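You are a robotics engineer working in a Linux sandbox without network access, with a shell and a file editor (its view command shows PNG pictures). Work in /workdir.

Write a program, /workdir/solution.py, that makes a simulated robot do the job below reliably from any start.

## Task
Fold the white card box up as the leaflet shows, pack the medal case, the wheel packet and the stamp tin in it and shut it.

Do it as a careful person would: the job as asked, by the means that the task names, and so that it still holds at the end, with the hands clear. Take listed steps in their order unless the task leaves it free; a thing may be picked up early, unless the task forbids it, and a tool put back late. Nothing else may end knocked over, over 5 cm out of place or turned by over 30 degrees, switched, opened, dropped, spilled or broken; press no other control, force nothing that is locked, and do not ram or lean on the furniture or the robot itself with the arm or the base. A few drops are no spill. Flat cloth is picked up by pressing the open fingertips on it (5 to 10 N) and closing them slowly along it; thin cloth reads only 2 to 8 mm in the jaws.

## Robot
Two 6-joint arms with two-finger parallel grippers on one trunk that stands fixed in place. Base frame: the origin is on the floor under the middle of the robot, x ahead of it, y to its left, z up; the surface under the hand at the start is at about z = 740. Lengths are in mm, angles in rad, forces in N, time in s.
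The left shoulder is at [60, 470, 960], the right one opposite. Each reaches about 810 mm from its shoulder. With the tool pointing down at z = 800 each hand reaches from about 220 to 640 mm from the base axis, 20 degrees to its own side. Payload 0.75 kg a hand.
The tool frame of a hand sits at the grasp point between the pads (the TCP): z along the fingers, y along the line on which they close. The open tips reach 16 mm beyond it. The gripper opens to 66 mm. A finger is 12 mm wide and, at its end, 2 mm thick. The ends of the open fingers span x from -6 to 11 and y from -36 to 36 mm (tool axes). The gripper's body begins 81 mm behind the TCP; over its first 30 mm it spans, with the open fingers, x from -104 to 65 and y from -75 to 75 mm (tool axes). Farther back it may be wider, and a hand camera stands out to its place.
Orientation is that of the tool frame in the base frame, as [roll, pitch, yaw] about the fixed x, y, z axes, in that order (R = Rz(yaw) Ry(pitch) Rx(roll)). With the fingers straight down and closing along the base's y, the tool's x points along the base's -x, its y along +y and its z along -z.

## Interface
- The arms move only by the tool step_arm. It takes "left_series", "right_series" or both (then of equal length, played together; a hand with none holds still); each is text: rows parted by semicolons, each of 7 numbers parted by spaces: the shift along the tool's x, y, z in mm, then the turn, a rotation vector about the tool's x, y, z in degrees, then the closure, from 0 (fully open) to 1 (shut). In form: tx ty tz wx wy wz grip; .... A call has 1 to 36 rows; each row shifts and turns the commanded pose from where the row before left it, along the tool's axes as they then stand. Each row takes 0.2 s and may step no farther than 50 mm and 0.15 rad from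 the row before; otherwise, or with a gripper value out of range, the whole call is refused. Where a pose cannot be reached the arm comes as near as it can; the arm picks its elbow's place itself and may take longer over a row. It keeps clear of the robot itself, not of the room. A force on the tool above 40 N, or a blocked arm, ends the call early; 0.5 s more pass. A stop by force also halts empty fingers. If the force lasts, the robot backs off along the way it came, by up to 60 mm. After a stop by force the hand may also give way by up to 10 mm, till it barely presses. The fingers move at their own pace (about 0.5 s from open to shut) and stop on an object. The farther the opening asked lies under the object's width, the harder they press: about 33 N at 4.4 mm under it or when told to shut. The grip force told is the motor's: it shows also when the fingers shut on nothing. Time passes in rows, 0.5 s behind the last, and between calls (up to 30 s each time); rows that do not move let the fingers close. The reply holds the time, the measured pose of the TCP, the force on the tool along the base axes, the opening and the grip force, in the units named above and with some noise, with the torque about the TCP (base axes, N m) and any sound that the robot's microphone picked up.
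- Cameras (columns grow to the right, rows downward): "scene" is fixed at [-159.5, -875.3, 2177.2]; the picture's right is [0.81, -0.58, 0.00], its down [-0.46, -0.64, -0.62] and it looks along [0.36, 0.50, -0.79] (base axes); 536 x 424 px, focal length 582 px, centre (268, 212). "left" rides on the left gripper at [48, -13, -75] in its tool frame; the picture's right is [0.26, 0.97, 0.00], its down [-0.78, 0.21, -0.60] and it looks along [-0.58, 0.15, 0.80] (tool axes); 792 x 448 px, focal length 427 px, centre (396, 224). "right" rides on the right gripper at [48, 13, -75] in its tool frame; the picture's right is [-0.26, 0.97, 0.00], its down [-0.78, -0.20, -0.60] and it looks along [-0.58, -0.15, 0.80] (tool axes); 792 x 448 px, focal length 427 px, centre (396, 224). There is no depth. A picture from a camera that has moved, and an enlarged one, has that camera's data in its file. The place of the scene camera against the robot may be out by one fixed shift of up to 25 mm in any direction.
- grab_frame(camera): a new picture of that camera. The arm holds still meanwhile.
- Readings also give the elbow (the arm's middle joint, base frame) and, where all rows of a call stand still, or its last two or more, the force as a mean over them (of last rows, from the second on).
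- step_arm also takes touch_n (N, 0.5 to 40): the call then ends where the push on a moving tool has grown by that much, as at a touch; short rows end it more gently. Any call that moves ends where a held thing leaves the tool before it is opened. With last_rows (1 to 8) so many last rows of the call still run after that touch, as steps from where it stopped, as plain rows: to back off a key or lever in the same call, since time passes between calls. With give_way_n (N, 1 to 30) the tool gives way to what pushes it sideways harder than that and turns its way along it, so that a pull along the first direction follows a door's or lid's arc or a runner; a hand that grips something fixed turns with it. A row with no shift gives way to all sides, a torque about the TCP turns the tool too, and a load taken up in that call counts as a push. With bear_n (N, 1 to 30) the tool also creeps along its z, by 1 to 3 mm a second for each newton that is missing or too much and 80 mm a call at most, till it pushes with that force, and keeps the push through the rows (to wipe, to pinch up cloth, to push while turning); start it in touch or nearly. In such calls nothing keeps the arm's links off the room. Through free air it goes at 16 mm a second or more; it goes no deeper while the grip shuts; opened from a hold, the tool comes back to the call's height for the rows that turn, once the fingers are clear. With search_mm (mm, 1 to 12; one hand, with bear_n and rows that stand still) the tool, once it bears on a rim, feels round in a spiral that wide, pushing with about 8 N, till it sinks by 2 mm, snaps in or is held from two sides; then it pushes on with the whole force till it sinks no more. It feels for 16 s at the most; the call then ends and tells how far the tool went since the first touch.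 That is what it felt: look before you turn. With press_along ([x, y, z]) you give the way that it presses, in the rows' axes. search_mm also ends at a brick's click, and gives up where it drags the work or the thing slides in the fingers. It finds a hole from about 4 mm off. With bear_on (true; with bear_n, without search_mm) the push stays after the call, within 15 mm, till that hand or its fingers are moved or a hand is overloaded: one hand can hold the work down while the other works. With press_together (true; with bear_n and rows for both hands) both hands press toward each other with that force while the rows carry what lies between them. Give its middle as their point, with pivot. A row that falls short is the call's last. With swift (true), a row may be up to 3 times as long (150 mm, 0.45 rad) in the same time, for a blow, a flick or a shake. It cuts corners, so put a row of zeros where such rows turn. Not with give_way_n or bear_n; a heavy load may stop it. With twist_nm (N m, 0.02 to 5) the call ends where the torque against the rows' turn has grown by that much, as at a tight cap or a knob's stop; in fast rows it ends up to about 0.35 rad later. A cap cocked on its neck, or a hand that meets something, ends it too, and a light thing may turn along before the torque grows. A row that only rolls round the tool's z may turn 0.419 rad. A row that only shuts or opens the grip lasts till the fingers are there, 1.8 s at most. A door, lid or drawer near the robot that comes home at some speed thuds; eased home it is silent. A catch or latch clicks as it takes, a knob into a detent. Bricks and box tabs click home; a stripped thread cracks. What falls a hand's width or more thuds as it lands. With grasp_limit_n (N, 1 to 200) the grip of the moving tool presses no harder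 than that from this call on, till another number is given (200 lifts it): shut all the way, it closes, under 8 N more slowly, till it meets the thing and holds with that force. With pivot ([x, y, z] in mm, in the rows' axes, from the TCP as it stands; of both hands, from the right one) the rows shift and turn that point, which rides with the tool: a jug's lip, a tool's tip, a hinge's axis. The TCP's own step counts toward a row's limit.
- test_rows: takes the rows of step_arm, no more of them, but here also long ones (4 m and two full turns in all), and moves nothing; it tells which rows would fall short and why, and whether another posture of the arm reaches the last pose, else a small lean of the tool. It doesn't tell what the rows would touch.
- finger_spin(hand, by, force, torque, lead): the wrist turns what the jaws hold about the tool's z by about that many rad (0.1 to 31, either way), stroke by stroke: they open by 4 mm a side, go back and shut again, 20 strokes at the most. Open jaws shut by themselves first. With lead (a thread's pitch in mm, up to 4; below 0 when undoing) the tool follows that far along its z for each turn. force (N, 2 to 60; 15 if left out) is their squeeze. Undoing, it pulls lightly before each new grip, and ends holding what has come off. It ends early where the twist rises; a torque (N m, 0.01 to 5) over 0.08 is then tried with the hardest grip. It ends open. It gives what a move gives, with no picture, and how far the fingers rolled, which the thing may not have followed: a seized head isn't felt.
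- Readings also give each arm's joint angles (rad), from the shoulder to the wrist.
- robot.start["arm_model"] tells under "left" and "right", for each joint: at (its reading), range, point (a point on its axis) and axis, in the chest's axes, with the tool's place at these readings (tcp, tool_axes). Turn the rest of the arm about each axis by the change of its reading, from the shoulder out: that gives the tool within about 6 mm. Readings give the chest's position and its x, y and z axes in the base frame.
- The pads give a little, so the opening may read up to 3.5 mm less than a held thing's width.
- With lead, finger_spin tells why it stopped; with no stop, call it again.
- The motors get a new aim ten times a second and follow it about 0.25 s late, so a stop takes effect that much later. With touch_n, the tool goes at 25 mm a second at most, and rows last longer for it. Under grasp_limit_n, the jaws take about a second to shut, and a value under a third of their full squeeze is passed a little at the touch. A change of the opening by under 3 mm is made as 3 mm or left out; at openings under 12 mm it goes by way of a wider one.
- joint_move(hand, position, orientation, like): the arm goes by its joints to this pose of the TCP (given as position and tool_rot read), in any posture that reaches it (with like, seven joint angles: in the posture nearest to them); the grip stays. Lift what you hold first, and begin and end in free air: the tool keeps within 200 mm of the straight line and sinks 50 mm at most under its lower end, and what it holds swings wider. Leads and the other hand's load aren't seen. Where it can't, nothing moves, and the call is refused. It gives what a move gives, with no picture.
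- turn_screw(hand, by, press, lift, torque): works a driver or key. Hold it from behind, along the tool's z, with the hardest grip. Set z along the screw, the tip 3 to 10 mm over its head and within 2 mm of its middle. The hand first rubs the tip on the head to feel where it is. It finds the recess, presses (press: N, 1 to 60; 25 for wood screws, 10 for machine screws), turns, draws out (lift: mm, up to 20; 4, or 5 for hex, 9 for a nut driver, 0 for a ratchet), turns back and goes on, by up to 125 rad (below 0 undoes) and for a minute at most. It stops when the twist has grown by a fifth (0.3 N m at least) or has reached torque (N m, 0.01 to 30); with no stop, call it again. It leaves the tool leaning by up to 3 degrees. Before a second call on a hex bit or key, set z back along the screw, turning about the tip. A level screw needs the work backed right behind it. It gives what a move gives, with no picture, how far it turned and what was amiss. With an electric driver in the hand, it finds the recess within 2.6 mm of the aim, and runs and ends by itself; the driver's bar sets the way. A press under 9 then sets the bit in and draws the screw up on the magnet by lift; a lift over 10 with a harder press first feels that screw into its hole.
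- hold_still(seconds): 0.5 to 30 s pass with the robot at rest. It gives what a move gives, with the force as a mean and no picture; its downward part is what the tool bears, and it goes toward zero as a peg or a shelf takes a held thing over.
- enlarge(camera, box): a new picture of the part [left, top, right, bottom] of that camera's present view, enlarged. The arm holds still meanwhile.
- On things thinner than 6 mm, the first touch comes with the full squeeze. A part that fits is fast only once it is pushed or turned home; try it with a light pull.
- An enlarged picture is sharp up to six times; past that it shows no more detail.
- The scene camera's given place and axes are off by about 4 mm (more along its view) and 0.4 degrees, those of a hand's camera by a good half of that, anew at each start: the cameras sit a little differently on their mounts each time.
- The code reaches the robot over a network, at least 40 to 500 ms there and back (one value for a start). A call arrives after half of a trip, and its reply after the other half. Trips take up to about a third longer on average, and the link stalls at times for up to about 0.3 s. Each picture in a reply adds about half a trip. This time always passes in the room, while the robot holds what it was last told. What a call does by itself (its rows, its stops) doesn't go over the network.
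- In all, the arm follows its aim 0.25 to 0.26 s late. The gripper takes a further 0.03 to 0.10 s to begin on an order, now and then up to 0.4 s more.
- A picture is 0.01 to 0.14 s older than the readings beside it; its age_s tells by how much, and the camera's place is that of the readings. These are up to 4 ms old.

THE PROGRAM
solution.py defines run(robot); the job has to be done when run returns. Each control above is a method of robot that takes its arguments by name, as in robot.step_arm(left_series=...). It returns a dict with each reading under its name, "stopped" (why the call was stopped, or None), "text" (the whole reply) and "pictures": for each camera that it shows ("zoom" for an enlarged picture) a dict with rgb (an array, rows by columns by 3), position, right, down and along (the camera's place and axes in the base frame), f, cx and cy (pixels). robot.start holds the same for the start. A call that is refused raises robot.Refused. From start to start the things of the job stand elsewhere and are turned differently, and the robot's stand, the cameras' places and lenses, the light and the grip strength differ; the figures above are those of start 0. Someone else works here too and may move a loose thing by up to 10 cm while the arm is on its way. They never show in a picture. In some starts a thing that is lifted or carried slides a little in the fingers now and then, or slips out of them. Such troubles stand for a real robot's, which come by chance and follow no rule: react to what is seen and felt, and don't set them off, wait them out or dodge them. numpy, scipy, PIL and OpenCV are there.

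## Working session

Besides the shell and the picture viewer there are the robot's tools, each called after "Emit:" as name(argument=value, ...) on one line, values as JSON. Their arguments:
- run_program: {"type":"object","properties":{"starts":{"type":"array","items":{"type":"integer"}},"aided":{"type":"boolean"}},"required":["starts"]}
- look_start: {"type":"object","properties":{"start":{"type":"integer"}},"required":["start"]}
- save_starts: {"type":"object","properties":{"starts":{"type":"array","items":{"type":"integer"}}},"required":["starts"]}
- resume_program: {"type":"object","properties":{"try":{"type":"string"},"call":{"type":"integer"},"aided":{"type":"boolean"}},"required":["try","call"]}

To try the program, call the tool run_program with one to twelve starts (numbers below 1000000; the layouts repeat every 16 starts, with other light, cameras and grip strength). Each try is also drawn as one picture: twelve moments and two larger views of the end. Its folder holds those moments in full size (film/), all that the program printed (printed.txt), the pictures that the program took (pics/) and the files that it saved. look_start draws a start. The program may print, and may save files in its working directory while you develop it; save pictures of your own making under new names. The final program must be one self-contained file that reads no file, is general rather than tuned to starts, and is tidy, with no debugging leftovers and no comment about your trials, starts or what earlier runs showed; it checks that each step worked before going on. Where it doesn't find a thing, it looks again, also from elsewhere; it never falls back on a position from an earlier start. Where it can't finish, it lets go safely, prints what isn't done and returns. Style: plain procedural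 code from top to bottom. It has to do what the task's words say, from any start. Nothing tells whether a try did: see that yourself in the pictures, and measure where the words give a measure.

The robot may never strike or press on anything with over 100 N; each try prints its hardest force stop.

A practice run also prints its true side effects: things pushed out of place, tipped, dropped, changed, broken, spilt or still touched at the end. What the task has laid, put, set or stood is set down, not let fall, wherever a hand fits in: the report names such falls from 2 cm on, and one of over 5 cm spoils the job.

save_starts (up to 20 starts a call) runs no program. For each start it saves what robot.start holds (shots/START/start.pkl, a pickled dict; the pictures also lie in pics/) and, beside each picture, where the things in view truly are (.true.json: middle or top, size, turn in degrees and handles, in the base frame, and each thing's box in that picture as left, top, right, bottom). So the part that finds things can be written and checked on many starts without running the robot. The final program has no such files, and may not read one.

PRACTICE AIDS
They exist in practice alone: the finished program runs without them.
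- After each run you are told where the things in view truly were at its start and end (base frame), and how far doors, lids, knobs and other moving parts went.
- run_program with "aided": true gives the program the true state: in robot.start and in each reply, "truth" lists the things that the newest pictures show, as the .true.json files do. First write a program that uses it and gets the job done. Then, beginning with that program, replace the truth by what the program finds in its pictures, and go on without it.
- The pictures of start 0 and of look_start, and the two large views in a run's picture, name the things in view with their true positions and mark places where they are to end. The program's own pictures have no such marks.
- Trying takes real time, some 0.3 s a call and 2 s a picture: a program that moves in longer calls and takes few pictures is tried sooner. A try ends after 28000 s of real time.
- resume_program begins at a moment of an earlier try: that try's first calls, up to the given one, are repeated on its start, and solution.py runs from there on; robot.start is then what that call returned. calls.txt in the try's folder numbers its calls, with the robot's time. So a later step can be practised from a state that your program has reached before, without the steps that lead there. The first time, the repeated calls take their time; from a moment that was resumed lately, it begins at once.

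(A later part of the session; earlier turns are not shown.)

```bash
cd /workdir && cat src/f_motion.py src/e_plan.py
```

```text
# ---------------------------------------------------------------- moving

# How far each joint comes to rest from its command, after moving up and after moving down.
LAG_RISING = np.radians([-0.08, 0.40, 0.03, -0.30, -0.17, -0.10])
LAG_FALLING = np.radians([0.08, 0.70, 0.75, 0.13, 0.18, 0.15])
LAG_PER_LOAD = np.radians([0, 0.21, 0, 0, 0, 0])      # more after moving down, for each N m at the shoulder
STIFFNESS = vec(72, 265, 240, 70, 70, 20) * 1000      # of the joints, in N mm a radian


def joints_now(hand):
    q = read_joints(hand)
    return q + joint_error(q, state['errors'][hand])


def pose_now(hand):
    return (*forward(hand, joints_now(hand)), state['opening'][hand], NO_PUSH)


def pose_aimed(hand):
    return (*forward(hand, state['aim'][hand]), state['opening'][hand], NO_PUSH)


def body_now(hand):
    return balls(hand, state['aim'][hand], state['opening'][hand])


def jaws(hand):
    return state['reply'][hand + '_opening']


def tips(pose):
    return pose[0] + TIP * pose[1][:, 2]


def tip_rates(hand, q):
    """How the finger tips move with each joint."""
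    places = np.array([tips(forward(hand, q + d)) for d in np.vstack([np.zeros(6), 1e-4 * np.eye(6)])])
    return (places[1:] - places[0]) / 1e-4


def compliance(hand, q):
    """How far (mm) the finger tips give for each newton."""
    rates = tip_rates(hand, q)
    return rates.T @ (rates / STIFFNESS[:, None])


def wait(seconds):
    state['reply'] = state['robot'].hold_still(seconds=seconds)


def take_over(hand):
    """Carry on from where the hand is, its command being its reading."""
    state['command'][hand] = read_pose(hand)
    state['aim'][hand] = joints_now(hand)
    state['lag'][hand] = np.zeros(6)
    state['trim'][hand] = np.zeros(6)
    state['push'][hand] = NO_PUSH


def anchor():
    """Make the hands' commands known, by ordering them to where they are in free air."""
    for hand in HANDS:
        take_over(hand)
        reply = state['reply']
        state['reply'] = state['robot'].joint_move(hand=hand, position=list(reply[hand + '_position']),
                                                   orientation=list(reply[hand + '_tool_rot']),
                                                   like=list(reply[hand + '_joint angles']))
    state['adrift'] = False


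def rows_for(hand, path):
    """The rows for a path, allowing for the joints' errors, lag and give, and the hand's state after them."""
    (p, R), aim, lag, rows = state['command'][hand], state['aim'][hand], state['lag'][hand], []
    for q, opening, push in path:
        if np.any(q != aim):
            lag = np.clip(lag - 4 * (q - aim), LAG_RISING, LAG_FALLING + LAG_PER_LOAD * weight_loads(q)[0])
        off = joint_error(q, state['errors'][hand]) + lag + state['trim'][hand]
        p1, R1 = forward(hand, q - off + tip_rates(hand, q) @ push / STIFFNESS)
        rows.append([*R.T @ (p1 - p), *np.degrees(rot_vector(R.T @ R1)), np.clip(1 - opening / 66, 0, 1)])
        p, R, aim = p1, R1, q
    text = '; '.join(' '.join('%.3f' % value for value in row) for row in rows)
    return text, dict(command=(p, R), aim=aim, lag=lag, opening=path[-1][1], push=path[-1][2])


def play(paths, loose=False, **options):
    """Run paths of (true joint angles, opening, push), one entry a row.

    With loose it does not matter if what was between the fingers comes free."""
    while any(paths.values()):
        count = min(36, max(len(path) for path in paths.values()))
        series = {hand: rows_for(hand, (path + path[-1:] * count)[:count]) for hand, path in paths.items() if path}
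        reply = state['robot'].step_arm(**{hand + '_series': text for hand, (text, _) in series.items()}, **options)
        state['reply'], stopped = reply, reply['stopped']
        state['clicked'] |= 'click' in reply['text']
        for hand, (_, after) in series.items():
            for key, value in after.items():
                state[key][hand] = value
        if stopped and loose and 'left the tool' in stopped:
            count = int((re.findall(r'row (\d+)', stopped) or [count])[0])
            for hand in series:
                q = paths[hand][:max(1, count - 1)][-1][0]
                state['command'][hand] = forward(hand, q - joint_error(q, state['errors'][hand]))
            paths, state['adrift'] = {hand: paths[hand][count:] or [row_now(hand)] for hand in series}, True
            continue
        if stopped:
            for hand in HANDS:
                take_over(hand)
        shortfalls = [float(mm) for mm in re.findall(r'short by ([\d.]+) mm', reply['text'])]
        state['adrift'] |= bool(stopped or shortfalls)
        if stopped or max(shortfalls, default=0) > 4:
            raise Trouble(stopped or 'an arm fell short of its aim')
        paths = {hand: path[count:] for hand, path in paths.items()}


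def row_now(hand):
    return state['aim'][hand], state['opening'][hand], state['push'][hand]


def straight_path(hand, row, pose, step):
    """Rows from a row to a pose along a straight line, step mm each."""
    (q, opening0, push0), (p1, R1, opening1, push1) = row, pose
    p0, R0 = forward(hand, q)
    turn, path = rot_vector(R0.T @ R1), []
    count = int(np.ceil(max(np.linalg.norm(p1 - p0) / step, np.linalg.norm(turn) / min(0.1, step / 70),
                            np.linalg.norm(push1 - push0) / 4, 0.5)))
    for s in np.arange(1, count + 1) / count:
        before, q = q, inverse(hand, p0 + s * (p1 - p0), R0 @ rot(s * turn), like=q)
        if q is None or np.abs(q - before).max() > 0.6:
            raise Trouble('the %s hand cannot reach %s' % (hand, np.round(p1)))
        path.append((q, opening0 + s * (opening1 - opening0), push0 + s * (push1 - push0)))
    return path


def move_both(poses, step=8.0, **options):
    """Move hands in step with each other, each along straight lines through its own list of poses."""
    paths = {hand: [row_now(hand)] for hand in poses}
    for k in range(max(len(each) for each in poses.values())):
        legs = {hand: straight_path(hand, paths[hand][-1], each[min(k, len(each) - 1)], step)
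                for hand, each in poses.items()}
        count = max(len(leg) for leg in legs.values())
        for hand, leg in legs.items():
            paths[hand] += [leg[((i + 1) * len(leg) - 1) // count] for i in range(count)]
    play({hand: path[1:] for hand, path in paths.items()}, **options)


def move(hand, *poses, step=8.0, **options):
    move_both({hand: poses}, step, **options)


def follow(hand, poses, limit, extra=NO_PUSH):
    """Move through poses, pushing by up to limit harder where the tips lag; gives that extra push."""
    for p, R, opening, push in poses:
        move(hand, (p, R, opening, push + extra), step=3, loose=True)
        lag = tips(pose_aimed(hand)) - tips(pose_now(hand))
        extra = extra + 0.5 * np.linalg.solve(compliance(hand, state['aim'][hand]), lag)
        extra = extra * limit / max(limit, np.linalg.norm(extra))
    return extra


def trim(*hands):
    """Allow from now on for how far these hands, which touch nothing, have come to rest from their aim."""
    for hand in hands:
        state['trim'][hand] = np.clip(state['trim'][hand] + joints_now(hand) - state['aim'][hand], -0.02, 0.02)


def swing(hand, corners):
    """Joint angles, one set a row, that lead through these postures with all joints moving together."""
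    joints = []
    for a, b in zip(corners, corners[1:]):
        poses = [forward(hand, q) for q in np.linspace(a, b, 9)]
        pace = max(max(np.linalg.norm(v[0] - u[0]) / 30, np.linalg.norm(v[1] - u[1]) / 0.145)
                   for u, v in zip(poses, poses[1:]))
        joints += list(np.linspace(a, b, int(np.ceil(8 * pace)) + 1)[1:])
    return joints or corners[-1:]


def travel(hand, pose):
    """Take the hand to a pose by a way that is clear of everything."""
    start, goal = state['aim'][hand], inverse(hand, *pose[:2])
    if goal is None:
        raise Trouble('the %s hand cannot reach %s' % (hand, np.round(pose[0])))
    shapes, other, rng = [card_shape({}, (), 14)], body_now(other_hand(hand)), np.random.default_rng(0)
    upward, best = vec(0, -1, 0.6, 0, 0.3, 0), (np.inf, None)
    for size in np.linspace(0, 1, 40):
        detour = size * rng.normal(0, [0.3, 0, 0.3, 0, 0.3, 0])
        corners = [np.clip(q + np.sqrt(size) * rng.uniform(0, 0.8) * upward + detour, *LIMITS.T) for q in (start, goal)]
        joints = swing(hand, [start, *corners, goal])
        lack = sum(tightness(balls(hand, q, pose[2]), shapes, other, 14) + 99 * max(0, 0.25 - q[4]) for q in joints)
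        if lack + 0.1 * len(joints) < best[0]:
            best = lack + 0.1 * len(joints), joints
        if lack < 2:
            break
    play({hand: [(q, pose[2], NO_PUSH) for q in best[1]]}, loose=True)


def park(*hands):
    for hand in hands:
        travel(hand, (vec(330, 450 * SIDE[hand], 1010), axes(-UP, Y), 66.0, NO_PUSH))


def let_go():
    """Ease off, open the fingers and draw the hands back, whatever they were doing."""
    for hand in sorted(HANDS, key=lambda hand: hand == state['holder']):
        pose = backed(pose_now(hand), 0, min(66.0, jaws(hand) + 22))
        if tips(pose)[2] < TABLE + 220:
            for each in (pose, raised(backed(pose, 30), 5), raised(backed(pose, 60), 25)):
                try:
                    move(hand, each, step=5, loose=True, grasp_limit_n=200)
                except (Trouble, state['robot'].Refused):
                    pass
    state['holder'] = None
    state['folds']['tilt'] = 0.0


def begin(robot):
    state.update(robot=robot, reply=robot.start, command={}, aim={}, lag={}, trim={}, push={}, holder=None,
                 clicked=False,
                 opening={hand: 66.0 for hand in HANDS}, box=vec(410, 0, 0), goods={}, leaflet=[],
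                 folds={name: 0.0 for name in NAMES[1:] + ['tilt']},
                 errors={'scene': np.zeros(6), 'left': np.zeros(15), 'right': np.zeros(15)})
    anchor()


# ---------------------------------------------------------------- choosing postures that reach and keep clear
# A pose is (TCP, tool axes, opening, push): the push is the force that the finger tips are to exert there.

NO_PUSH = np.zeros(3)
# The hand as balls (x, y, z, radius) in the tool frame; a finger's y counts from its pad.
PALM = np.array([[x, y, -83, 21] for x in (-21, 21) for y in (-59, -20, 20, 59)]
                + [[46, 0, -80, 24], [-62, 0, -113, 27], [-88, 0, -113, 27],
                   [0, 0, -125, 44], [0, 0, -165, 38], [0, 0, -200, 42]], float)
FINGER = np.array([[x, y, z, y] for xs, y, z in (((0, 7), 3, 11), ((-3, 7), 6, -2), ((-7, 8), 8.5, -14),
                                                   ((-9, 9), 11, -28), ((-8, 8), 14, -46)) for x in xs], float)
PLATFORM = (np.eye(3), np.zeros(3), vec(-400, -600, 783), vec(175, 600, 833))
SHOULDERS = (np.eye(3), np.zeros(3), vec(-400, -560, 833), vec(140, 560, 1030))
PANEL_LOW = np.array([[*np.min(panel[3], 0), -CARD / 2] for panel in PANELS.values()])
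PANEL_HIGH = np.array([[*np.max(panel[3], 0), CARD / 2] for panel in PANELS.values()])
EASY, HARD = 12.0, 40.0                     # costs up to which a plan is good, and is still tried


def lean(degrees, heading):
    """The way the fingers point when they lean from straight down toward the level direction heading."""
    a = np.radians(degrees)
    return np.sin(a) * heading - np.cos(a) * UP


def level(degrees):
    return vec(np.cos(np.radians(degrees)), np.sin(np.radians(degrees)), 0)


def at(tip, T, opening=0.0, push=NO_PUSH):
    """Pose with the middle between the finger tips at tip and tool axes T, all in the box frame."""
    R, origin = box_frame(state['box'])
    return origin + R @ (tip - TIP * T[:, 2]), R @ T, opening, R @ push


def lowest_corner(T):
    """From the middle of a finger's end to its lowest corner."""
    return (3.5 - 5.5 * np.clip(T[2, 0] / 0.05, -1, 1)) * T[:, 0]


def pad_at(point, T, facing, opening, push=NO_PUSH):
    """Pose with the lowest corner of the pad that looks along facing at point."""
    return at(point + np.sign(facing @ T[:, 1]) * opening / 2 * T[:, 1] - lowest_corner(T), T, opening, push)


def backed(pose, distance, opening=None):
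    """The pose drawn back along the fingers, pushing on nothing."""
    return pose[0] - distance * pose[1][:, 2], pose[1], pose[2] if opening is None else opening, NO_PUSH


def raised(pose, height):
    return pose[0] + height * UP, pose[1], pose[2], NO_PUSH


def balls(hand, q, opening):
    """The arm from the elbow on as balls (x, y, z, radius) in the base frame; the fingers come last."""
    p, R = forward(hand, q)
    finger = FINGER + [0, opening / 2, 0, 0]
    local = np.vstack([PALM, finger, finger * [1, -1, 1, 1]])
    elbow = shoulder(hand) + rot_z(-SIDE[hand] * q[0]) @ rot_y(q[1]) @ vec(60, 0, 300)
    arm = elbow + np.outer([0, 0.2, 0.4, 0.6, 0.8], p - WRIST * R[:, 2] - elbow)
    return np.column_stack([np.vstack([arm, p + local[:, :3] @ R.T]), np.append(np.full(5, 42.0), local[:, 3])])


def standing(Q, t):
    return (Q[:, 2, 2] < 0.99) | (t[:, 2] > 12 + CARD)


def card_shape(folds, touched=(), berth=-2.0):
    """The panels' axes and origins in the box frame, and how far the fingers are to keep off each."""
    Q, t = (np.array(each) for each in zip(*panel_frames({**state['folds'], **folds}).values()))
    return Q, t, np.where(standing(Q, t) & ~np.isin(NAMES, touched), berth, -99.0)


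def room_blocks():
    """The robot's trunk, the leaflet and the goods: axes, origins, and two opposite corners of each."""
    goods = [(rot_z(place[3]), place[:3], -GOODS[name] * [0.5, 0.5, 0], GOODS[name] * [0.5, 0.5, 1])
             for name, place in state['goods'].items()]
    return [np.array(each) for each in zip(PLATFORM, SHOULDERS, *state['leaflet'], *goods)]


def gaps(points, Q, t, low, high):
    """Distance of each point from each block."""
    local = ((points[None] - t[:, None]) @ Q).swapaxes(0, 1)
    return np.sqrt((np.maximum(np.maximum(low - local, local - high), 0) ** 2).sum(-1))


def tightness(body, shapes, other=None, berth=-2.0):
    """How many mm are lacking for the balls of an arm to be clear of everything; the fingers need only berth."""
    points, radii, solid = body[:, :3], body[:, 3:], len(body) - 2 * len(FINGER)
    room, height = room_blocks(), points[:, 2:] - radii - TABLE
    margins = np.where(room[3][:, 2] > 50, 14, 4)
    margins[0] = 24
    lack = [np.max(margins + radii - gaps(points, *room)), 12 - height[:solid].min(), berth - height.min()]
    R, origin = box_frame(state['box'])
    for Q, t, berths in shapes:
        gap = gaps((points - origin) @ R, Q, t, PANEL_LOW, PANEL_HIGH) - radii
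        lack += [max(8, berth) - gap[:solid].min(), np.max(berths - gap[solid:])]
    if other is not None:
        lack.append(22 - np.min(cdist(points, other[:, :3]) - radii - other[:, 3]))
    return max(0.0, *lack)


def strain(q):
    """A cost for joints near their ends, an arm at full stretch and a wrist that is nearly straight."""
    margin = np.minimum(q - LIMITS[:, 0], LIMITS[:, 1] - q).min()
    return 60 * max(0, 0.25 - margin) + 30 * max(0, 0.85 - q[2]) + 60 * max(0, 0.4 - q[4]) \
        + 4 * max(0, abs(q[3]) - 1.3) + 0.3 * abs(q[5])


def judge(hand, steps, other=None, bound=np.inf):
    """Cost of a series of (pose, shapes of the card), and the balls that it sweeps; other counts for the first."""
    joints = [None]
    if not steps:
        return np.inf, None
    for pose, _ in steps:
        q = inverse(hand, *pose[:2], like=joints[-1])
        if q is None or strain(q) >= bound or (len(joints) > 1 and np.abs(q - joints[-1]).max() > 2.0):
            return np.inf, None
        joints.append(q)
    cost, swept = 0.0, []
    for q, (pose, shapes) in zip(joints[1:], steps):
        swept.append(balls(hand, q, pose[2]))
        cost, other = max(cost, strain(q) + 2 * tightness(swept[-1], shapes, other)), None
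        if cost >= bound:
            return np.inf, None
    return cost, np.vstack(swept)


def choose(hand, options, steps_of, other=None, bound=HARD):
    """The best of the options (price, option): its cost, the option and the balls that it sweeps."""
    best = (np.inf, None, None)
    for price, option in sorted(options, key=lambda each: each[0]):
        if price >= bound:
            break
        cost, swept = judge(hand, steps_of(option), other, bound - price)
        if cost < np.inf:
            best, bound = (price + cost, option, swept), price + cost
    return best


def cheapest(plans):
    return min(plans, key=lambda plan: plan[0])


def other_hand(hand):
    return HANDS[1 - HANDS.index(hand)]
```

```bash
cd /workdir && cat tool/dbg.py tool/mk.py tool/ev.py tool/ed.py tool/br.sh; nproc; free -g
```

```text
import pickle, base64, time, zlib, sys
np.set_printoptions(precision=1, suppress=True, linewidth=200)
SHORT={'left side':'side-','right side':'side+','left front ear':'front ear-','right front ear':'front ear+','left back ear':'back ear-','right back ear':'back ear+','front wall':'front','wall top':'top','inner wall':'inner','back wall':'back','lid':'lid','left lid wing':'wing-','right lid wing':'wing+','lid flap':'flap'}
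AB={n:''.join(w[0] for w in n.rstrip('+-').split())+n[len(n.rstrip('+-')):] for n in NAMES+['tilt']}; AB.update(flap='fl',tilt='T')
DBG=dict(truth={},n=0,depth=0,skip=0,looks=0,t0=time.time(),shown={},stop=99,cheat=False,verbose=())
import builtins
def log(*a):
    with open('log.txt','a') as f: builtins.print(re.sub(r'(?<=\S) +',' ',' '.join(map(str,a))).replace('[ ','['),file=f)
def print(*a,end='\n'):
    log(*a)
    with open('brief.txt','a') as f: builtins.print(*a,end=end,file=f)
    if DBG.get('echo'): builtins.print(*a,end=end)
class Proxy:
    def __init__(s,r): s.r=r; s.start=r.start; s.Refused=r.Refused
    def __getattr__(s,k):
        def f(**o):
            r=getattr(s.r,k)(**o)
            if k not in('grab_frame','enlarge'): DBG['truth']={}
            else: DBG['raw']=next(iter(r['pictures'].values()))['rgb']
            for t in r.get('truth',[]): DBG['truth'][SHORT.get(t['name'][15:],t['name'])]=t
            for l in r.get('text','').split('\n'):
                if any(w in l for w in('short by','body','heard')): print('   !t=%.0f'%r['clock'],l[:110])
            if r.get('stopped'): print('   !stop t=%.0f'%r['clock'],r['stopped'][:110])
            return r
        return f
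def true_state():
    T=DBG['truth']; f={n:t['now'] for n,t in T.items() if 'now' in t}
    pts=[(n,vec(*t['centre'])) for n,t in T.items() if n in('white card box','front','top','inner','back','lid','flap')]
    if 'white card box' not in T: return None,f
    DBG['last']=T
    b=T['white card box']; yaw=np.radians(b['yaw']); c=vec(*b['centre'])
    f['tilt']=np.degrees(np.arcsin(np.clip((c[2]-741.4)/129.7,0,1))) if c[2]>745 else 0.0
    P=np.array([p for _,p in pts]); L=(P-c)@rot_z(yaw)
    if np.ptp(L[:,1])>150: k=np.polyfit(L[:,1],L[:,0],1); yaw-=k[0]; c=c+k[1]*rot_z(yaw)@X
    B=rot_z(yaw)@rot_x(-np.radians(f['tilt']))
    for sg,k in SIGNS.items():
        for e,m in(('front ear',-1),('back ear',1)):
            if 'side'+sg not in f and e+sg in T: a=m*k*vec(*T[e+sg]['axis'])@B; f['side'+sg]=np.degrees(np.arctan2(a[2],k*a[0]))
    if 'back' not in f and 'lid' in T and not f['tilt']: a=(vec(*T['lid']['pivot'])-c)@B; f['back']=np.degrees(np.arctan2(a[2],a[1]-81.7))
    c=c-rot_z(yaw)@Y*129.7*(1-np.cos(np.radians(f['tilt'])))
    return vec(c[0],c[1],yaw),f
def to_mine(b):
    t0,m0=state['frame']; d=wrap(m0[2]-t0[2])
    return np.append(m0[:2]+(rot_z(d)@np.append((b-t0)[:2],0))[:2],wrap(b[2]+d))
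def ff(*names): T=DBG['truth']; return '/'.join('%.0f'%T[n]['now'] if n in T else '?' for n in names)
def err(h): return np.round((tips(pose_now(h))-tips(pose_aimed(h)))@box_frame(state['box'])[0]).astype(int)
_take_view=take_view
def take_view(*a):
    v=_take_view(*a); v['raw']=DBG.get('raw'); return v
def slim(v): return {**{k:x for k,x in v.items() if k in('name','lens','place','axes','joints')},'png':cv2.imencode('.png',v['raw'])[1]}
_fit_box=globals().get('fit_box')
def fit_box(views):
    prior=(state['box'].copy(),dict(state['folds'])); b,f=true_state(); b=None if b is None else to_mine(b); DBG['looks']+=1
    if views[0]['raw'] is not None and views[0]['raw'].shape[0]>50:
        pickle.dump(dict(views=[slim(v) for v in views],prior=prior,box=b,folds=f,**{k:state.get(k) for k in('errors','goods','leaflet','holder','aim','opening','way')}),open('look_%04d.pkl'%state['reply']['clock'],'wb'))
    s=''
    if DBG['cheat']:
        state['folds'].update(f)
        if b is not None: state['box']=b
        s=' unseen '+' '.join(AB[n] for n in NAMES[1:] if n not in f) if 0<len(f)<15 else ''
    else:
        t=time.time(); _fit_box(views)
        bad=['%s:%.0f'%(AB[n],f[n]) for n in f if abs(f[n]-state['folds'][n])>4 and n not in('top','inner')]
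        if 'top' in f and 'inner' in f and abs(f['top']+f['inner']-state['folds']['top']-state['folds']['inner'])>6: bad.append('t+i:%.0f'%(f['top']+f['inner']))
        if b is not None and (np.abs((b-state['box'])[:2]).max()>2.5 or abs(wrap(b[2]-state['box'][2]))>.015): bad.append('box %s'%np.round((state['box']-b)*[1,1,57]))
        s=' TRUE '+' '.join(bad) if bad else ''
    now={**{AB[n]:v for n,v in state['folds'].items()},'x':state['box'][0],'y':state['box'][1],'yaw':np.degrees(state['box'][2])}
    ch={k:v for k,v in now.items() if abs(v-DBG['shown'].get(k,0))>2.5}; DBG['shown'].update(ch)
    print('  >',' '.join('%s=%.0f'%kv for kv in ch.items())+s)
def save(tag):
    d={k:v for k,v in state.items() if k not in('robot','reply','views')}; d['clock']=state['reply']['clock']; d['n']=DBG['n']
    pickle.dump(d,open('state_%s.pkl'%tag,'wb'))
class Halt(BaseException): pass
def stepwise(fn):
    def g(*a,**k):
        if DBG['depth']==0:
            DBG['n']+=1
            if DBG['n']<DBG['skip']: return
            save(DBG['n'])
            if DBG['n']>=DBG['stop']: raise Halt
            if fn.__name__!='insist' or not a[2](): print('#%d %s t=%.0f '%(DBG['n'],a[0] if isinstance(a[0],str) else fn.__name__,state['reply']['clock']),end='')
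        DBG['depth']+=1
        try: return fn(*a,**k)
        finally: DBG['depth']-=1
    return g
insist,clear_way,shift_box=stepwise(insist),stepwise(clear_way),stepwise(shift_box)
_arrange=arrange
def arrange(plan):
    costs=[]
    def p():
        r=plan(); costs.append(r[0])
        if sys._getframe(1).f_code.co_name=='arrange': real.append(r[0])
        return r
    real=[]
    t=time.time()
    try: r=_arrange(p)
    finally: print(' [c%.0f%s]'%(real[-1],' from %.0f, %d plans %.0fs'%(costs[0],len(costs),time.time()-t) if len(costs)>1 else ''),end='')
    return r
_play=play
def play(paths,**o):
    try: _play(paths,**o)
    finally:
        if 'frame' in state:
            b,f=true_state(); old=DBG.setdefault('logged',{}); R,o_=box_frame(state['box'])
            if b is not None: d=to_mine(b)-state['box']; d[2]=wrap(d[2]); d=np.append((np.append(d[:2],0)@R)[:2],57*d[2]); f.update(dx=d[0],dy=d[1],dyaw=d[2])
            ch={k:v for k,v in f.items() if abs(v-old.get(k,0))>1.5}; old.update(ch)
            log('    %.0f'%state['reply']['clock'],*['%s%s e%s %.1f'%(h[0],np.round((tips(pose_aimed(h))-o_)@R).astype(int),err(h),jaws(h))+(lambda F:' F%.0f'%F if F>22 else '')(np.linalg.norm(state['reply'][h+'_ft_force'])) for h in paths],'|',*['%s=%.0f'%(AB.get(k,k),v) for k,v in ch.items()])
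_seek_good=seek_good
def seek_good(name,*a,**k):
    _seek_good(name,*a,**k); t=DBG['truth'].get(name)
    if t and 'frame' in state:
        m=to_mine(vec(*t['centre'][:2],np.radians(t['yaw']))); g=state['goods'][name]; d=np.append(g[:2]-m[:2],57*wrap((g[3]-m[2])*symmetry(name))/symmetry(name))
        if np.abs(d).max()>3: print('  (%s off %s)'%(name,np.round(d)),end='')
_find_table=find_table
def find_table(views):
    if views[0].get('raw') is not None: pickle.dump(dict(views=[slim(v) for v in views],**{k:state[k] for k in('errors','box','goods','leaflet')}),open('survey.pkl','wb'))
    return _find_table(views)
_calibrate=calibrate
def calibrate():
    v=_calibrate()
    if 'truth' in state['robot'].start:
        state['robot'].grab_frame(camera='scene'); state['frame']=(true_state()[0],state['box'].copy())
    return v
_begin,_survey,_run=begin,survey,run
def begin(robot):
    if 'STATE' not in globals(): return _begin(robot)
    state.update(pickle.loads(zlib.decompress(base64.b64decode(STATE)))); state.setdefault('clicked',False); state['robot']=robot; state['reply']=robot.start; DBG['skip']=DBG.get('jump',state['n'])
    if 'left_position' not in robot.start: wait(.5)
    DBG['shown']={AB[n]:v for n,v in state['folds'].items()}
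def survey():
    if 'STATE' not in globals(): _survey()
def run(robot):
    try: _run(Proxy(robot))
    except Halt: print('halt')
    except Exception:
        import traceback; print(''.join(traceback.format_exc().splitlines(True)[-7:]))
    print('end t=%.0f real %.0f'%(state['reply']['clock'],time.time()-DBG['t0']))
#!/usr/bin/env python3
"""mk.py [final] [from=RUN:N] [key=value ...] [x=EXTRA.py]  -> solution.py (and tool/lib.py)"""
import sys,glob,base64,zlib,pickle,py_compile
src=''.join(open(f).read() for f in sorted(glob.glob('/workdir/src/*.py')))
open('/workdir/tool/lib.py','w').write(src)
if 'lib' in sys.argv: sys.exit()
if 'final' not in sys.argv:
    opts=dict(a.split('=',1) for a in sys.argv[1:])
    src+=open('/workdir/tool/dbg.py').read()
    if 'from' in opts:
        r,st,n=opts.pop('from').split(':'); d='/workdir/runs/%03d_start%s'%(int(r),st); b=open(d+'/state_%s.pkl'%n,'rb').read()
        src+='STATE=%r\n'%base64.b64encode(zlib.compress(b)).decode(); t=pickle.loads(b)['clock']
        c=[l.split() for l in open(d+'/calls.txt')]; c=[l for l in c if len(l)>3 and l[3] in('step_arm','hold_still','joint_move')]
        print('resume',d.split('/')[-1],min(c,key=lambda l:abs(float(l[1])-t))[:4],t)
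    if 'x' in opts: src+=open(opts.pop('x')).read()
    for k,v in opts.items(): src+='DBG[%r]=%s\n'%(k,v)
open('/workdir/solution.py','w').write(src); py_compile.compile('/workdir/solution.py',doraise=True)
"""ev.py STRIDE [glob]: fit_box on saved looks -> /tmp/ev.pkl, prints failures"""
import os; os.environ['OMP_NUM_THREADS']=os.environ['OPENBLAS_NUM_THREADS']='1'
from vis import *
import glob,sys,time,lib,functools
cv2.setNumThreads(1)
AB={n:''.join(w[0] for w in n.rstrip('+-').split())+n[len(n.rstrip('+-')):] for n in NAMES+['tilt']}; AB.update(flap='fl',tilt='T')
@functools.cache
def sight(d):
    f=d+'/survey.pkl'
    if not os.path.exists(f): f=sorted(glob.glob('/workdir/runs/*_'+d.split('_')[-1]+'/survey.pkl'))[-1]
    vs=[unslim(v) for v in pickle.load(open(f,'rb'))['views']]
    return {h:past_fingers([v for v in vs if v['name']==h]) for h in HANDS}
def load(f):
    d=pickle.load(open(f,'rb')); state.update({k:d[k] for k in('errors','goods','leaflet','holder','aim','opening','way')},box=d['prior'][0],folds=dict(d['prior'][1]),sight=sight(os.path.dirname(f)),locked=d.get('locked',False))
    return d,[unslim(v) for v in d['views']]
def summed(f): return {**{k:v for k,v in f.items() if k not in('top','inner')},**({'top':f['top']+f['inner']} if 'top' in f and 'inner' in f else {})}
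def one(f):
    d,vs=load(f); t=time.time(); fit_box(vs); return f,d['box'],summed(d['folds']),state['box'],summed(state['folds']),summed(d['prior'][1]),time.time()-t
def line(r,tol=5):
    f,b,T,B,F,P,t=r; s=['%s %.0f>%.0f(%.0f)'%(AB[n],P[n],F[n],T[n]) for n in T if abs(T[n]-F[n])>tol]
    if b is not None:
        e=B-b; e[2]=57*wrap(e[2])
        if np.abs(e[:2]).max()>3.5 or abs(e[2])>1.3: s.append('box%s'%np.round(e).astype(int))
    return ' '.join(s)
if __name__=='__main__':
    import multiprocessing as mp
    fs=sorted(f for g in (sys.argv[2:] or ['0[78]*/look_*']) for f in glob.glob('/workdir/runs/'+g)); fs=[f for f in fs if '/075' not in f][::int(sys.argv[1])]
    R=mp.Pool(2).map(one,fs,4); pickle.dump(R,open('/tmp/ev.pkl','wb'))
    bad=[(r[0][14:-4].replace('start','').replace('look_',''),line(r)) for r in R if line(r)]
    for b in bad[:int(os.environ.get('N',30))]: print(*b)
    print(len(bad),'of',len(R),'time %.1f'%np.mean([r[-1] for r in R]))
    print(*['%s %.1f±%.1f'%(AB[n],np.median(e),np.percentile(np.abs(e-np.median(e)),90)) for n in FOLDS for e in [np.array([r[4][n]-r[2][n] for r in R if n in r[2] and (r[2][n]>5 or n=='back')] or [0])]],sep='; ')
import glob
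def sub(a,b,n=1):
    fs=[f for f in sorted(glob.glob('/workdir/src/*.py')) if a in open(f).read()]
    assert fs and (n==0 or sum(open(f).read().count(a) for f in fs)==n),(a[:60],[(f,open(f).read().count(a)) for f in fs])
    for f in fs: s=open(f).read(); open(f,'w').write(s.replace(a,b))
def fn(text,after=None):
    """replace the function of that name (or insert after another); a bare name deletes it"""
    import re
    text=text.strip('\n'); name=re.match(r'(?:def )?(\w+)',text).group(1); key=after or name
    for f in sorted(glob.glob('/workdir/src/*.py')):
        s=open(f).read(); m=re.search(r'^def %s\(.*?(?=\n\n\n|\n*\Z)'%key,s,re.S|re.M)
        if m:
            if after: s=s[:m.end()]+'\n\n\n'+text+s[m.end():]
            elif text==name: s=s[:m.start()]+s[m.end():].lstrip('\n')
            else: s=s[:m.start()]+text+s[m.end():]
            open(f,'w').write(s.rstrip('\n')+'\n'); return
    raise KeyError(key)
#!/bin/bash
# br.sh RUN starts...
r=$1; shift
for s in "$@"; do echo "=== $s"; cat /workdir/runs/${r}_start$s/brief.txt | grep -vE '^ +(~|File|try:|raise)' | sed -E 's/ unseen.*//; s/\(the readings.*//; s/the force on the tool passed its limit at/F/; s/; the commanded pose.*//; s/stopped in //; s/, [0-9]+ plans [0-9]+s//' | tr -d '\n' | sed -E 's/#/\n#/g; s/ +/ /g' | cut -c1-${W:-420}; echo; done
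2
               total        used        free      shared  buff/cache   available
Mem:               3           0           3           0           0           3
Swap:              0           0           0
```

```bash
cd /workdir/tool && cat > /tmp/e1.py <<'EOF'
from ed import *
sub("""import os
P1, P2 = float(os.environ.get('P1', 15)), float(os.environ.get('P2', 0.2))
""","")
sub("total += P2 * (","total += 0.15 * (")
sub("- P1 * np.log1p","- 15 * np.log1p")
fn('''
def look(hands=None):
    """Measure anew where the box is and how it is folded."""
    (R, origin), (Q, t) = box_frame(state['box']), panel_frames(state['folds'])['lid']
    end = Q @ vec(0, 283, 0) + t
    aims = {state['lid hand']: (0.5 * end + 20 * UP, 400, -np.pi / 2),
            state['front hand']: (vec(0, -30, 30) + end[2] * vec(0, 0.45, 0.15), 380, np.pi / 2)}
    for hand in hands or aims:
        target, distance, heading = aims[hand]
        aim_camera(hand, origin + R @ target, distance, state['box'][2] + heading)
    if state['adrift'] and not state['holder']:
        anchor()
    wait(0.5)
    state['views'] = [take_view(hand) for hand in hands or aims]
    fit_box(state['views'])
''')
sub("""    move(hand, astride(-75, 100, 0, 34), loose=True)
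    unpress()
""","""    move(hand, astride(-75, 100, 0, 34), loose=True)
    if not state['clicked']:
        state['folds'].update(front=54.0, top=75.0, inner=35.0)
    unpress()
""")
EOF
PYTHONPATH=. python3 /tmp/e1.py && ./mk.py && cat ../src/c_vision.py ../src/d_room.py
```

```text
# ---------------------------------------------------------------- cameras


def project(camera, points):
    place, R, f, cx, cy = camera
    d = (points - place) @ R
    depth = np.maximum(d[..., 2], 1.0)
    return np.stack([cx - 0.5 + f * d[..., 0] / depth, cy - 0.5 + f * d[..., 1] / depth], -1)


def sample(image, uv):
    return cv2.remap(image, uv[..., 0].astype('f4'), uv[..., 1].astype('f4'), cv2.INTER_LINEAR)


def read_pose(hand):
    reply = state['reply']
    return (vec(*reply[hand + '_position']), Rotation.from_euler('xyz', reply[hand + '_tool_rot']).as_matrix())


def read_joints(hand):
    coarse = np.delete(state['reply'][hand + '_joint angles'], 2)
    return inverse(hand, *read_pose(hand), like=coarse, strict=False)


def take_view(name, window=None):
    """A new picture, with what is needed to work out where it was taken from."""
    robot = state['robot']
    if window is None:
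        picture = robot.grab_frame(camera=name)['pictures'][name]
    else:
        picture = robot.enlarge(camera=name, box=window)['pictures']['zoom']
    rgb = cv2.GaussianBlur(picture['rgb'].astype('f4'), (0, 0), 0.8)
    R = Rotation.from_matrix(np.column_stack([picture['right'], picture['down'], picture['along']])).as_matrix()
    view = {'name': name, 'rgb': rgb, 'lens': (picture['f'], picture['cx'], picture['cy']),
            'place': vec(*picture['position']), 'axes': R}
    if name in HANDS:
        p, T = read_pose(name)
        view.update(joints=read_joints(name), place=T.T @ (view['place'] - p), axes=T.T @ R)
    bright = cv2.morphologyEx(rgb.max(2), cv2.MORPH_CLOSE, np.ones((9, 9)))
    view['clear'] = cv2.erode((bright > 0.42 * np.percentile(bright, 85)).astype('f4'), np.ones((3, 3)))
    return view


def weight_loads(q):
    """About the torques (N m) that the arm's weight puts on the shoulder, the elbow and the wrist."""
    wrist = 0.6 * np.sin(q[1] + q[2] + q[4] * np.cos(q[3]))
    elbow = 3.3 * np.sin(q[1] + q[2]) + wrist
    return 5.5 * np.sin(q[1] + 0.2) + elbow, elbow, wrist


def joint_error(q, errors):
    """What to add to the joint readings: a fixed offset each, and a sag that grows with the load."""
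    top, elbow, wrist = weight_loads(q)
    return errors[6:12] + vec(0, errors[12] * (top - 7), errors[13] * (elbow - 3), 0, errors[14] * wrist, 0)


def view_camera(view, errors=None):
    """The camera of a view, corrected by the errors of its mount and of the arm's joint readings."""
    errors = state['errors'][view['name']] if errors is None else errors
    place, R = view['place'] + errors[:3], rot(errors[3:6]) @ view['axes']
    if view['name'] in HANDS:
        p, T = forward(view['name'], view['joints'] + joint_error(view['joints'], errors))
        place, R = p + T @ place, T @ R
    return (place, R) + view['lens']


def whiteness(view):
    """+1 on white card, -1 on the wooden table, 0 where the robot hides both."""
    rgb, clear = view['rgb'], view['clear']
    ratio = (rgb[..., 2] + 5) / (rgb[..., 0] + 5)
    seen = ratio[(clear > 0) & (ratio < 1.25)]
    limit = np.clip(np.mean(np.percentile(seen, [8, 92])), 0.55, 0.75) if seen.size else 0.65
    return np.clip((ratio - limit) * 8, -1, 1).astype('f4') * clear


def table_grid(step):
    y, x = np.meshgrid(np.arange(-760, 760, step), np.arange(60, 860, step))
    return np.stack([x, y, np.full(x.shape, TABLE + CARD)], -1).astype(float)


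def search_blank(view):
    """Best match of the flat blank's outline anywhere on the table: (x, y, yaw) and its score."""
    step, half = 4.0, 76
    grid = table_grid(step)
    image = np.pad(sample(whiteness(view), project(view_camera(view), grid)), half)
    best, middle = (-1.0, None), vec(0, 68, 0)
    for yaw in np.radians(np.arange(0, 360, 3)):
        shape = np.zeros((2 * half + 1, 2 * half + 1), 'u1')
        for panel in PANELS.values():
            corners = (np.pad(panel[3], ((0, 0), (0, 1))) - middle) @ rot_z(yaw).T
            cv2.fillPoly(shape, [np.round((corners[:, 1::-1] / step + half) * 16).astype('i4')], 1, shift=4)
        ring = np.ones((7, 7), 'u1')
        template = 2.0 * shape - cv2.dilate(shape, ring) - 0.85 * cv2.erode(shape, ring)
        score = cv2.matchTemplate(image, template.astype('f4'), cv2.TM_CCORR) / np.abs(template).sum()
        at = np.unravel_index(score.argmax(), score.shape)
        if score[at] > best[0]:
            best = score[at], vec(*(grid[at] - rot_z(yaw) @ middle)[:2], wrap(yaw))
    return best[1], best[0]


def match_edges(view, camera, points, outward, along, reach):
    """Look across each edge point for the step from card to something darker."""
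    uv = project(camera, points)
    t = project(camera, points + along) - uv
    n = np.c_[t[:, 1], -t[:, 0]] / (np.linalg.norm(t, axis=1)[:, None] + 1e-9)
    n *= np.sign(((project(camera, points + outward) - uv) * n).sum(1))[:, None]
    s = np.arange(-reach - 2, reach + 2.1, 0.5)
    lines = uv[:, None] + s[:, None] * n[:, None]
    blue, clear = sample(view['rgb'][..., 2], lines), sample(view['clear'], lines) > 0.99
    fall = (blue[:, :-2] - blue[:, 2:]) * clear[:, :-2] * clear[:, 2:]
    k, i = np.clip(fall.argmax(1), 1, fall.shape[1] - 2), np.arange(len(uv))
    a, b, c = fall[i, k - 1], fall[i, k], fall[i, k + 1]
    offset = s[k + 1] + 0.5 * np.clip(0.5 * (a - c) / (a - 2 * b + c - 1e-6), -1, 1)
    found = (b > 6) & (a > 0) & (c > 0) & (np.abs(offset) < reach + 0.5)
    return uv + offset[:, None] * n, n, found


def match_flat(view, box, swing):
    """Tie the flat blank's outline to a view whose aim may be off by swing (rad); None if that fails."""
    R, origin = box_frame(box)
    local = EDGE_PLACE[EDGE_CUT] + CARD * UP
    points, outward, open_edge = local @ R.T + origin, EDGE_NORMAL[EDGE_CUT] @ R.T, ~EDGE_SLIT[EDGE_CUT]
    place, A, *lens = view_camera(view)
    white = cv2.GaussianBlur(whiteness(view), (0, 0), 2.5)
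    tilts = np.arange(-swing, swing + 1e-6, 5 / lens[0])
    best = (-1e9, None)
    for roll in np.arange(-round(swing / 0.04), round(swing / 0.04) + 1) * 0.04:
        turns = np.array([A @ vec(a, b, roll) for a in tilts for b in tilts])
        aims = Rotation.from_rotvec(turns).as_matrix() @ A
        score = sum(sign * sample(white, project((place, aims, *lens), (points - 4 * sign * outward)[open_edge])).sum(1)
                    for sign in (1, -1))
        if score.max() > best[0]:
            best = score.max(), turns[score.argmax()]

    def camera(x):
        return (place + x[:3], rot(x[3:] / 200) @ A, *lens)

    x = np.r_[0, 0, 0, best[1] * 200]
    for reach in (20, 14, 10, 6, 4, 3, 3):
        uv, n, found = match_edges(view, camera(x), points, outward, np.cross(UP, outward), reach)
        found &= open_edge | (reach < 8)
        if found.sum() < 60:
            return None
        fit = least_squares(lambda x: np.r_[((project(camera(x), points[found]) - uv[found]) * n[found]).sum(1),
                                            0.02 * x[:3]], x, loss='cauchy', f_scale=max(0.5, reach / 6))
        x = fit.x
    good = np.flatnonzero(found)[np.abs(fit.fun[:-3]) < 1.2]
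    if len(good) < max(60, 0.85 * found.sum()):
        return None
    tie = {key: view[key] for key in view if key not in ('rgb', 'clear')}
    tie.update(points=local[good], uv=uv[good], normals=n[good])
    return tie


ERROR_SPREAD = np.r_[2.5, 2.5, 2.5, np.radians([0.2, 0.2, 0.2, 1.0, 0.3, 0.4, 1.5, 1.5, 4.0, 0.1, 0.1, 0.3])]
SCENE_SPREAD = np.r_[15, 15, 15, np.radians([0.5, 0.5, 0.5])]


def adjust(ties):
    """Solve for the blank's place and the errors of all cameras and joints; False if the ties disagree."""
    scale = np.r_[50, 50, 0.2, SCENE_SPREAD, ERROR_SPREAD, ERROR_SPREAD]

    def unpack(x):
        x = x * scale
        return state['box'] + x[:3], {'scene': x[3:9], 'left': x[9:24], 'right': x[24:]}

    def misfits(x):
        box, errors = unpack(x)
        R, origin = box_frame(box)
        return [((project(view_camera(t, errors[t['name']]), t['points'] @ R.T + origin) - t['uv'])
                 * t['normals']).sum(1) for t in ties]

    x = np.r_[0, 0, 0, state['errors']['scene'], state['errors']['left'], state['errors']['right']] / scale
    fit = least_squares(lambda x: np.concatenate([m * np.sqrt(40 / len(m)) for m in misfits(x)] + [x]), x,
                        loss='soft_l1')
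    agree = max(np.sqrt(np.mean(m ** 2)) for m in misfits(fit.x)) < 2.0 and np.abs(fit.x).max() < 6
    if agree:
        state['box'], state['errors'] = unpack(fit.x)
    return agree


# ---------------------------------------------------------------- seeing the goods, the leaflet and the bare table

COLOURS = {'wheel packet': (0, 14, 0.55), 'stamp tin': (118, 50, 0.28), 'medal case': (232, 36, 0.22)}


def coloured(view, hue, tolerance, saturation):
    """Pixels within tolerance (degrees) of a hue that have at least this saturation."""
    h, s, v = cv2.split(cv2.cvtColor(view['rgb'] / 255, cv2.COLOR_RGB2HSV))
    return ((np.abs((h - hue + 180) % 360 - 180) < tolerance) & (s > saturation) & (s * v > 0.03)).astype('u1')


def symmetry(name):
    """How often a good looks the same in one full turn."""
    return 4 if GOODS[name][0] == GOODS[name][1] else 2


def good_corners(name, place):
    """The corners of a good; its place is the middle of its underside and its yaw."""
    corners = np.array([[x, y, z] for z in (0, 1) for x in (-0.5, 0.5) for y in (-0.5, 0.5)])
    return place[:3] + corners * GOODS[name] @ rot_z(place[3]).T


def fill(mask, uv):
    cv2.fillPoly(mask, [np.round(np.clip(uv, -9e3, 9e3) * 16).astype('i4')], 1, shift=4)
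    return mask


def climb(score, x, ways, sizes):
    """Step from x along the ways, by ever smaller steps, for as long as the score grows."""
    best = score(x)
    for size in sizes:
        before = -np.inf
        while best > before:
            before = best
            for step in np.vstack([ways, -ways]) * size:
                value = score(x + step)
                if value > best:
                    best, x = value, x + step
    return x


def find_good(view, name, floor=TABLE):
    """The place of a good that lies at the height floor, and how well (0 to 1) the picture bears that out."""
    camera, size, grid = view_camera(view), GOODS[name], table_grid(4.0)
    grid[..., 2] = floor + size[2] / 2
    found = cv2.morphologyEx(coloured(view, *COLOURS[name]), cv2.MORPH_OPEN, np.ones((2, 2)))
    plan = cv2.morphologyEx(sample(found, project(camera, grid)), cv2.MORPH_CLOSE, np.ones((5, 5)))
    count, labels, stats, _ = cv2.connectedComponentsWithStats(plan)
    misfit = np.abs(np.log(stats[1:, 4] * 16 / (1.4 * size[0] * size[1])))
    if count < 2 or misfit.min() > 1.5:
        return None, 0.0
    middle = grid[labels == 1 + misfit.argmin()].mean(0)
    around = project(camera, middle + (size[0] / 2 + 25) * np.array([level(a) for a in range(0, 360, 30)]))
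    pixels = cv2.findNonZero(found * fill(np.zeros_like(found), around))
    blob = fill(np.zeros_like(found), cv2.convexHull(pixels)[:, 0])
    votes = np.where(blob, 1, -view['clear']).astype('f4')

    def outline(place):
        uv = project(camera, good_corners(name, place)).astype('f4')
        return fill(np.zeros_like(found), cv2.convexHull(uv)[:, 0])

    def score(place):
        return votes[outline(place).view(bool)].sum()

    place = max((vec(*middle[:2], floor, yaw) for yaw in np.radians(np.arange(0, 180, 10))), key=score)
    for sizes in ((8, 4), (8, 4, 2), (4, 2, 1, 0.5)):
        along, across, _ = rot_z(place[3]).T
        ways = [[*along, 0], [*across, 0]] + [[*(0.01 * size[0] * end * across), 0.02] for end in (-1, 0, 1)]
        place = climb(score, place, np.array(ways), sizes)
    return place, (outline(place) & blob).sum() / (outline(place) | blob).sum()


def table_map(views, images):
    """The mean of images, one for each view, over the table; 0 where no view shows it."""
    grid, total, weight = table_grid(4.0), 0.0, 1e-6
    for view, image in zip(views, images):
        uv = project(view_camera(view), grid)
        total, weight = total + sample(image * view['clear'], uv), weight + sample(view['clear'], uv)
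    return total / weight


def card_gaps(points, box):
    """How far points lie from the card, seen from above, were it at the place box with its lid laid flat."""
    R, origin = box_frame(box)
    Q, t, _ = card_shape({'tilt': 0, 'back': 0, 'lid': 0})
    return gaps((points - origin) @ R * [1, 1, 0], Q, t, PANEL_LOW, PANEL_HIGH).min(1)


def find_leaflet(views):
    """The leaflet as a block that leans back from its foot, the line where the table turns white behind the blank."""
    grid = table_grid(4.0)
    white = table_map(views, [whiteness(view) for view in views])
    white[(card_gaps(grid.reshape(-1, 3), state['box']).reshape(white.shape) < 6) | (grid[..., 0] < 380)] = 0
    offsets = np.stack(np.meshgrid(*[np.arange(-60, 61) * 4.0] * 2, [0], indexing='ij'), -1)[:, :, 0]
    best = (0.25, [])
    for yaw in np.radians(np.arange(-44, 45, 2)):
        depth, side, _ = np.moveaxis(offsets @ rot_z(yaw), -1, 0)
        template = 2.0 * ((depth > 0) & (depth < 24) & (abs(side) < 200)) - ((abs(depth) < 24) & (abs(side) < 225))
        score = cv2.filter2D(white, -1, template / np.abs(template).sum(), borderType=cv2.BORDER_CONSTANT)
        if score.max() > best[0]:
            foot = grid[np.unravel_index(score.argmax(), score.shape)]
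            best = score.max(), [(rot_z(yaw) @ rot_y(0.5), foot, vec(0, -208, 0), vec(160, 208, 340))]
    return best[1]


def find_table(views):
    """Points on the table that are well away from its edges and from strange things."""
    grid = table_grid(4.0)
    points = grid.reshape(-1, 3)
    table = table_map(views, [coloured(view, 32, 12, 0.33) for view in views]).ravel() > 0.6
    table |= card_gaps(points, state['box']) < 10
    for place in state['goods'].values():
        table |= np.linalg.norm(points - place[:3], axis=1) < 75
    table = cv2.morphologyEx(table.reshape(grid.shape[:2]).astype('u1'), cv2.MORPH_CLOSE, np.ones((5, 5)))
    inside = cv2.distanceTransform(table, cv2.DIST_L2, 3) * 4 > 80
    return grid[::5, ::5][inside[::5, ::5]] - CARD * UP
```

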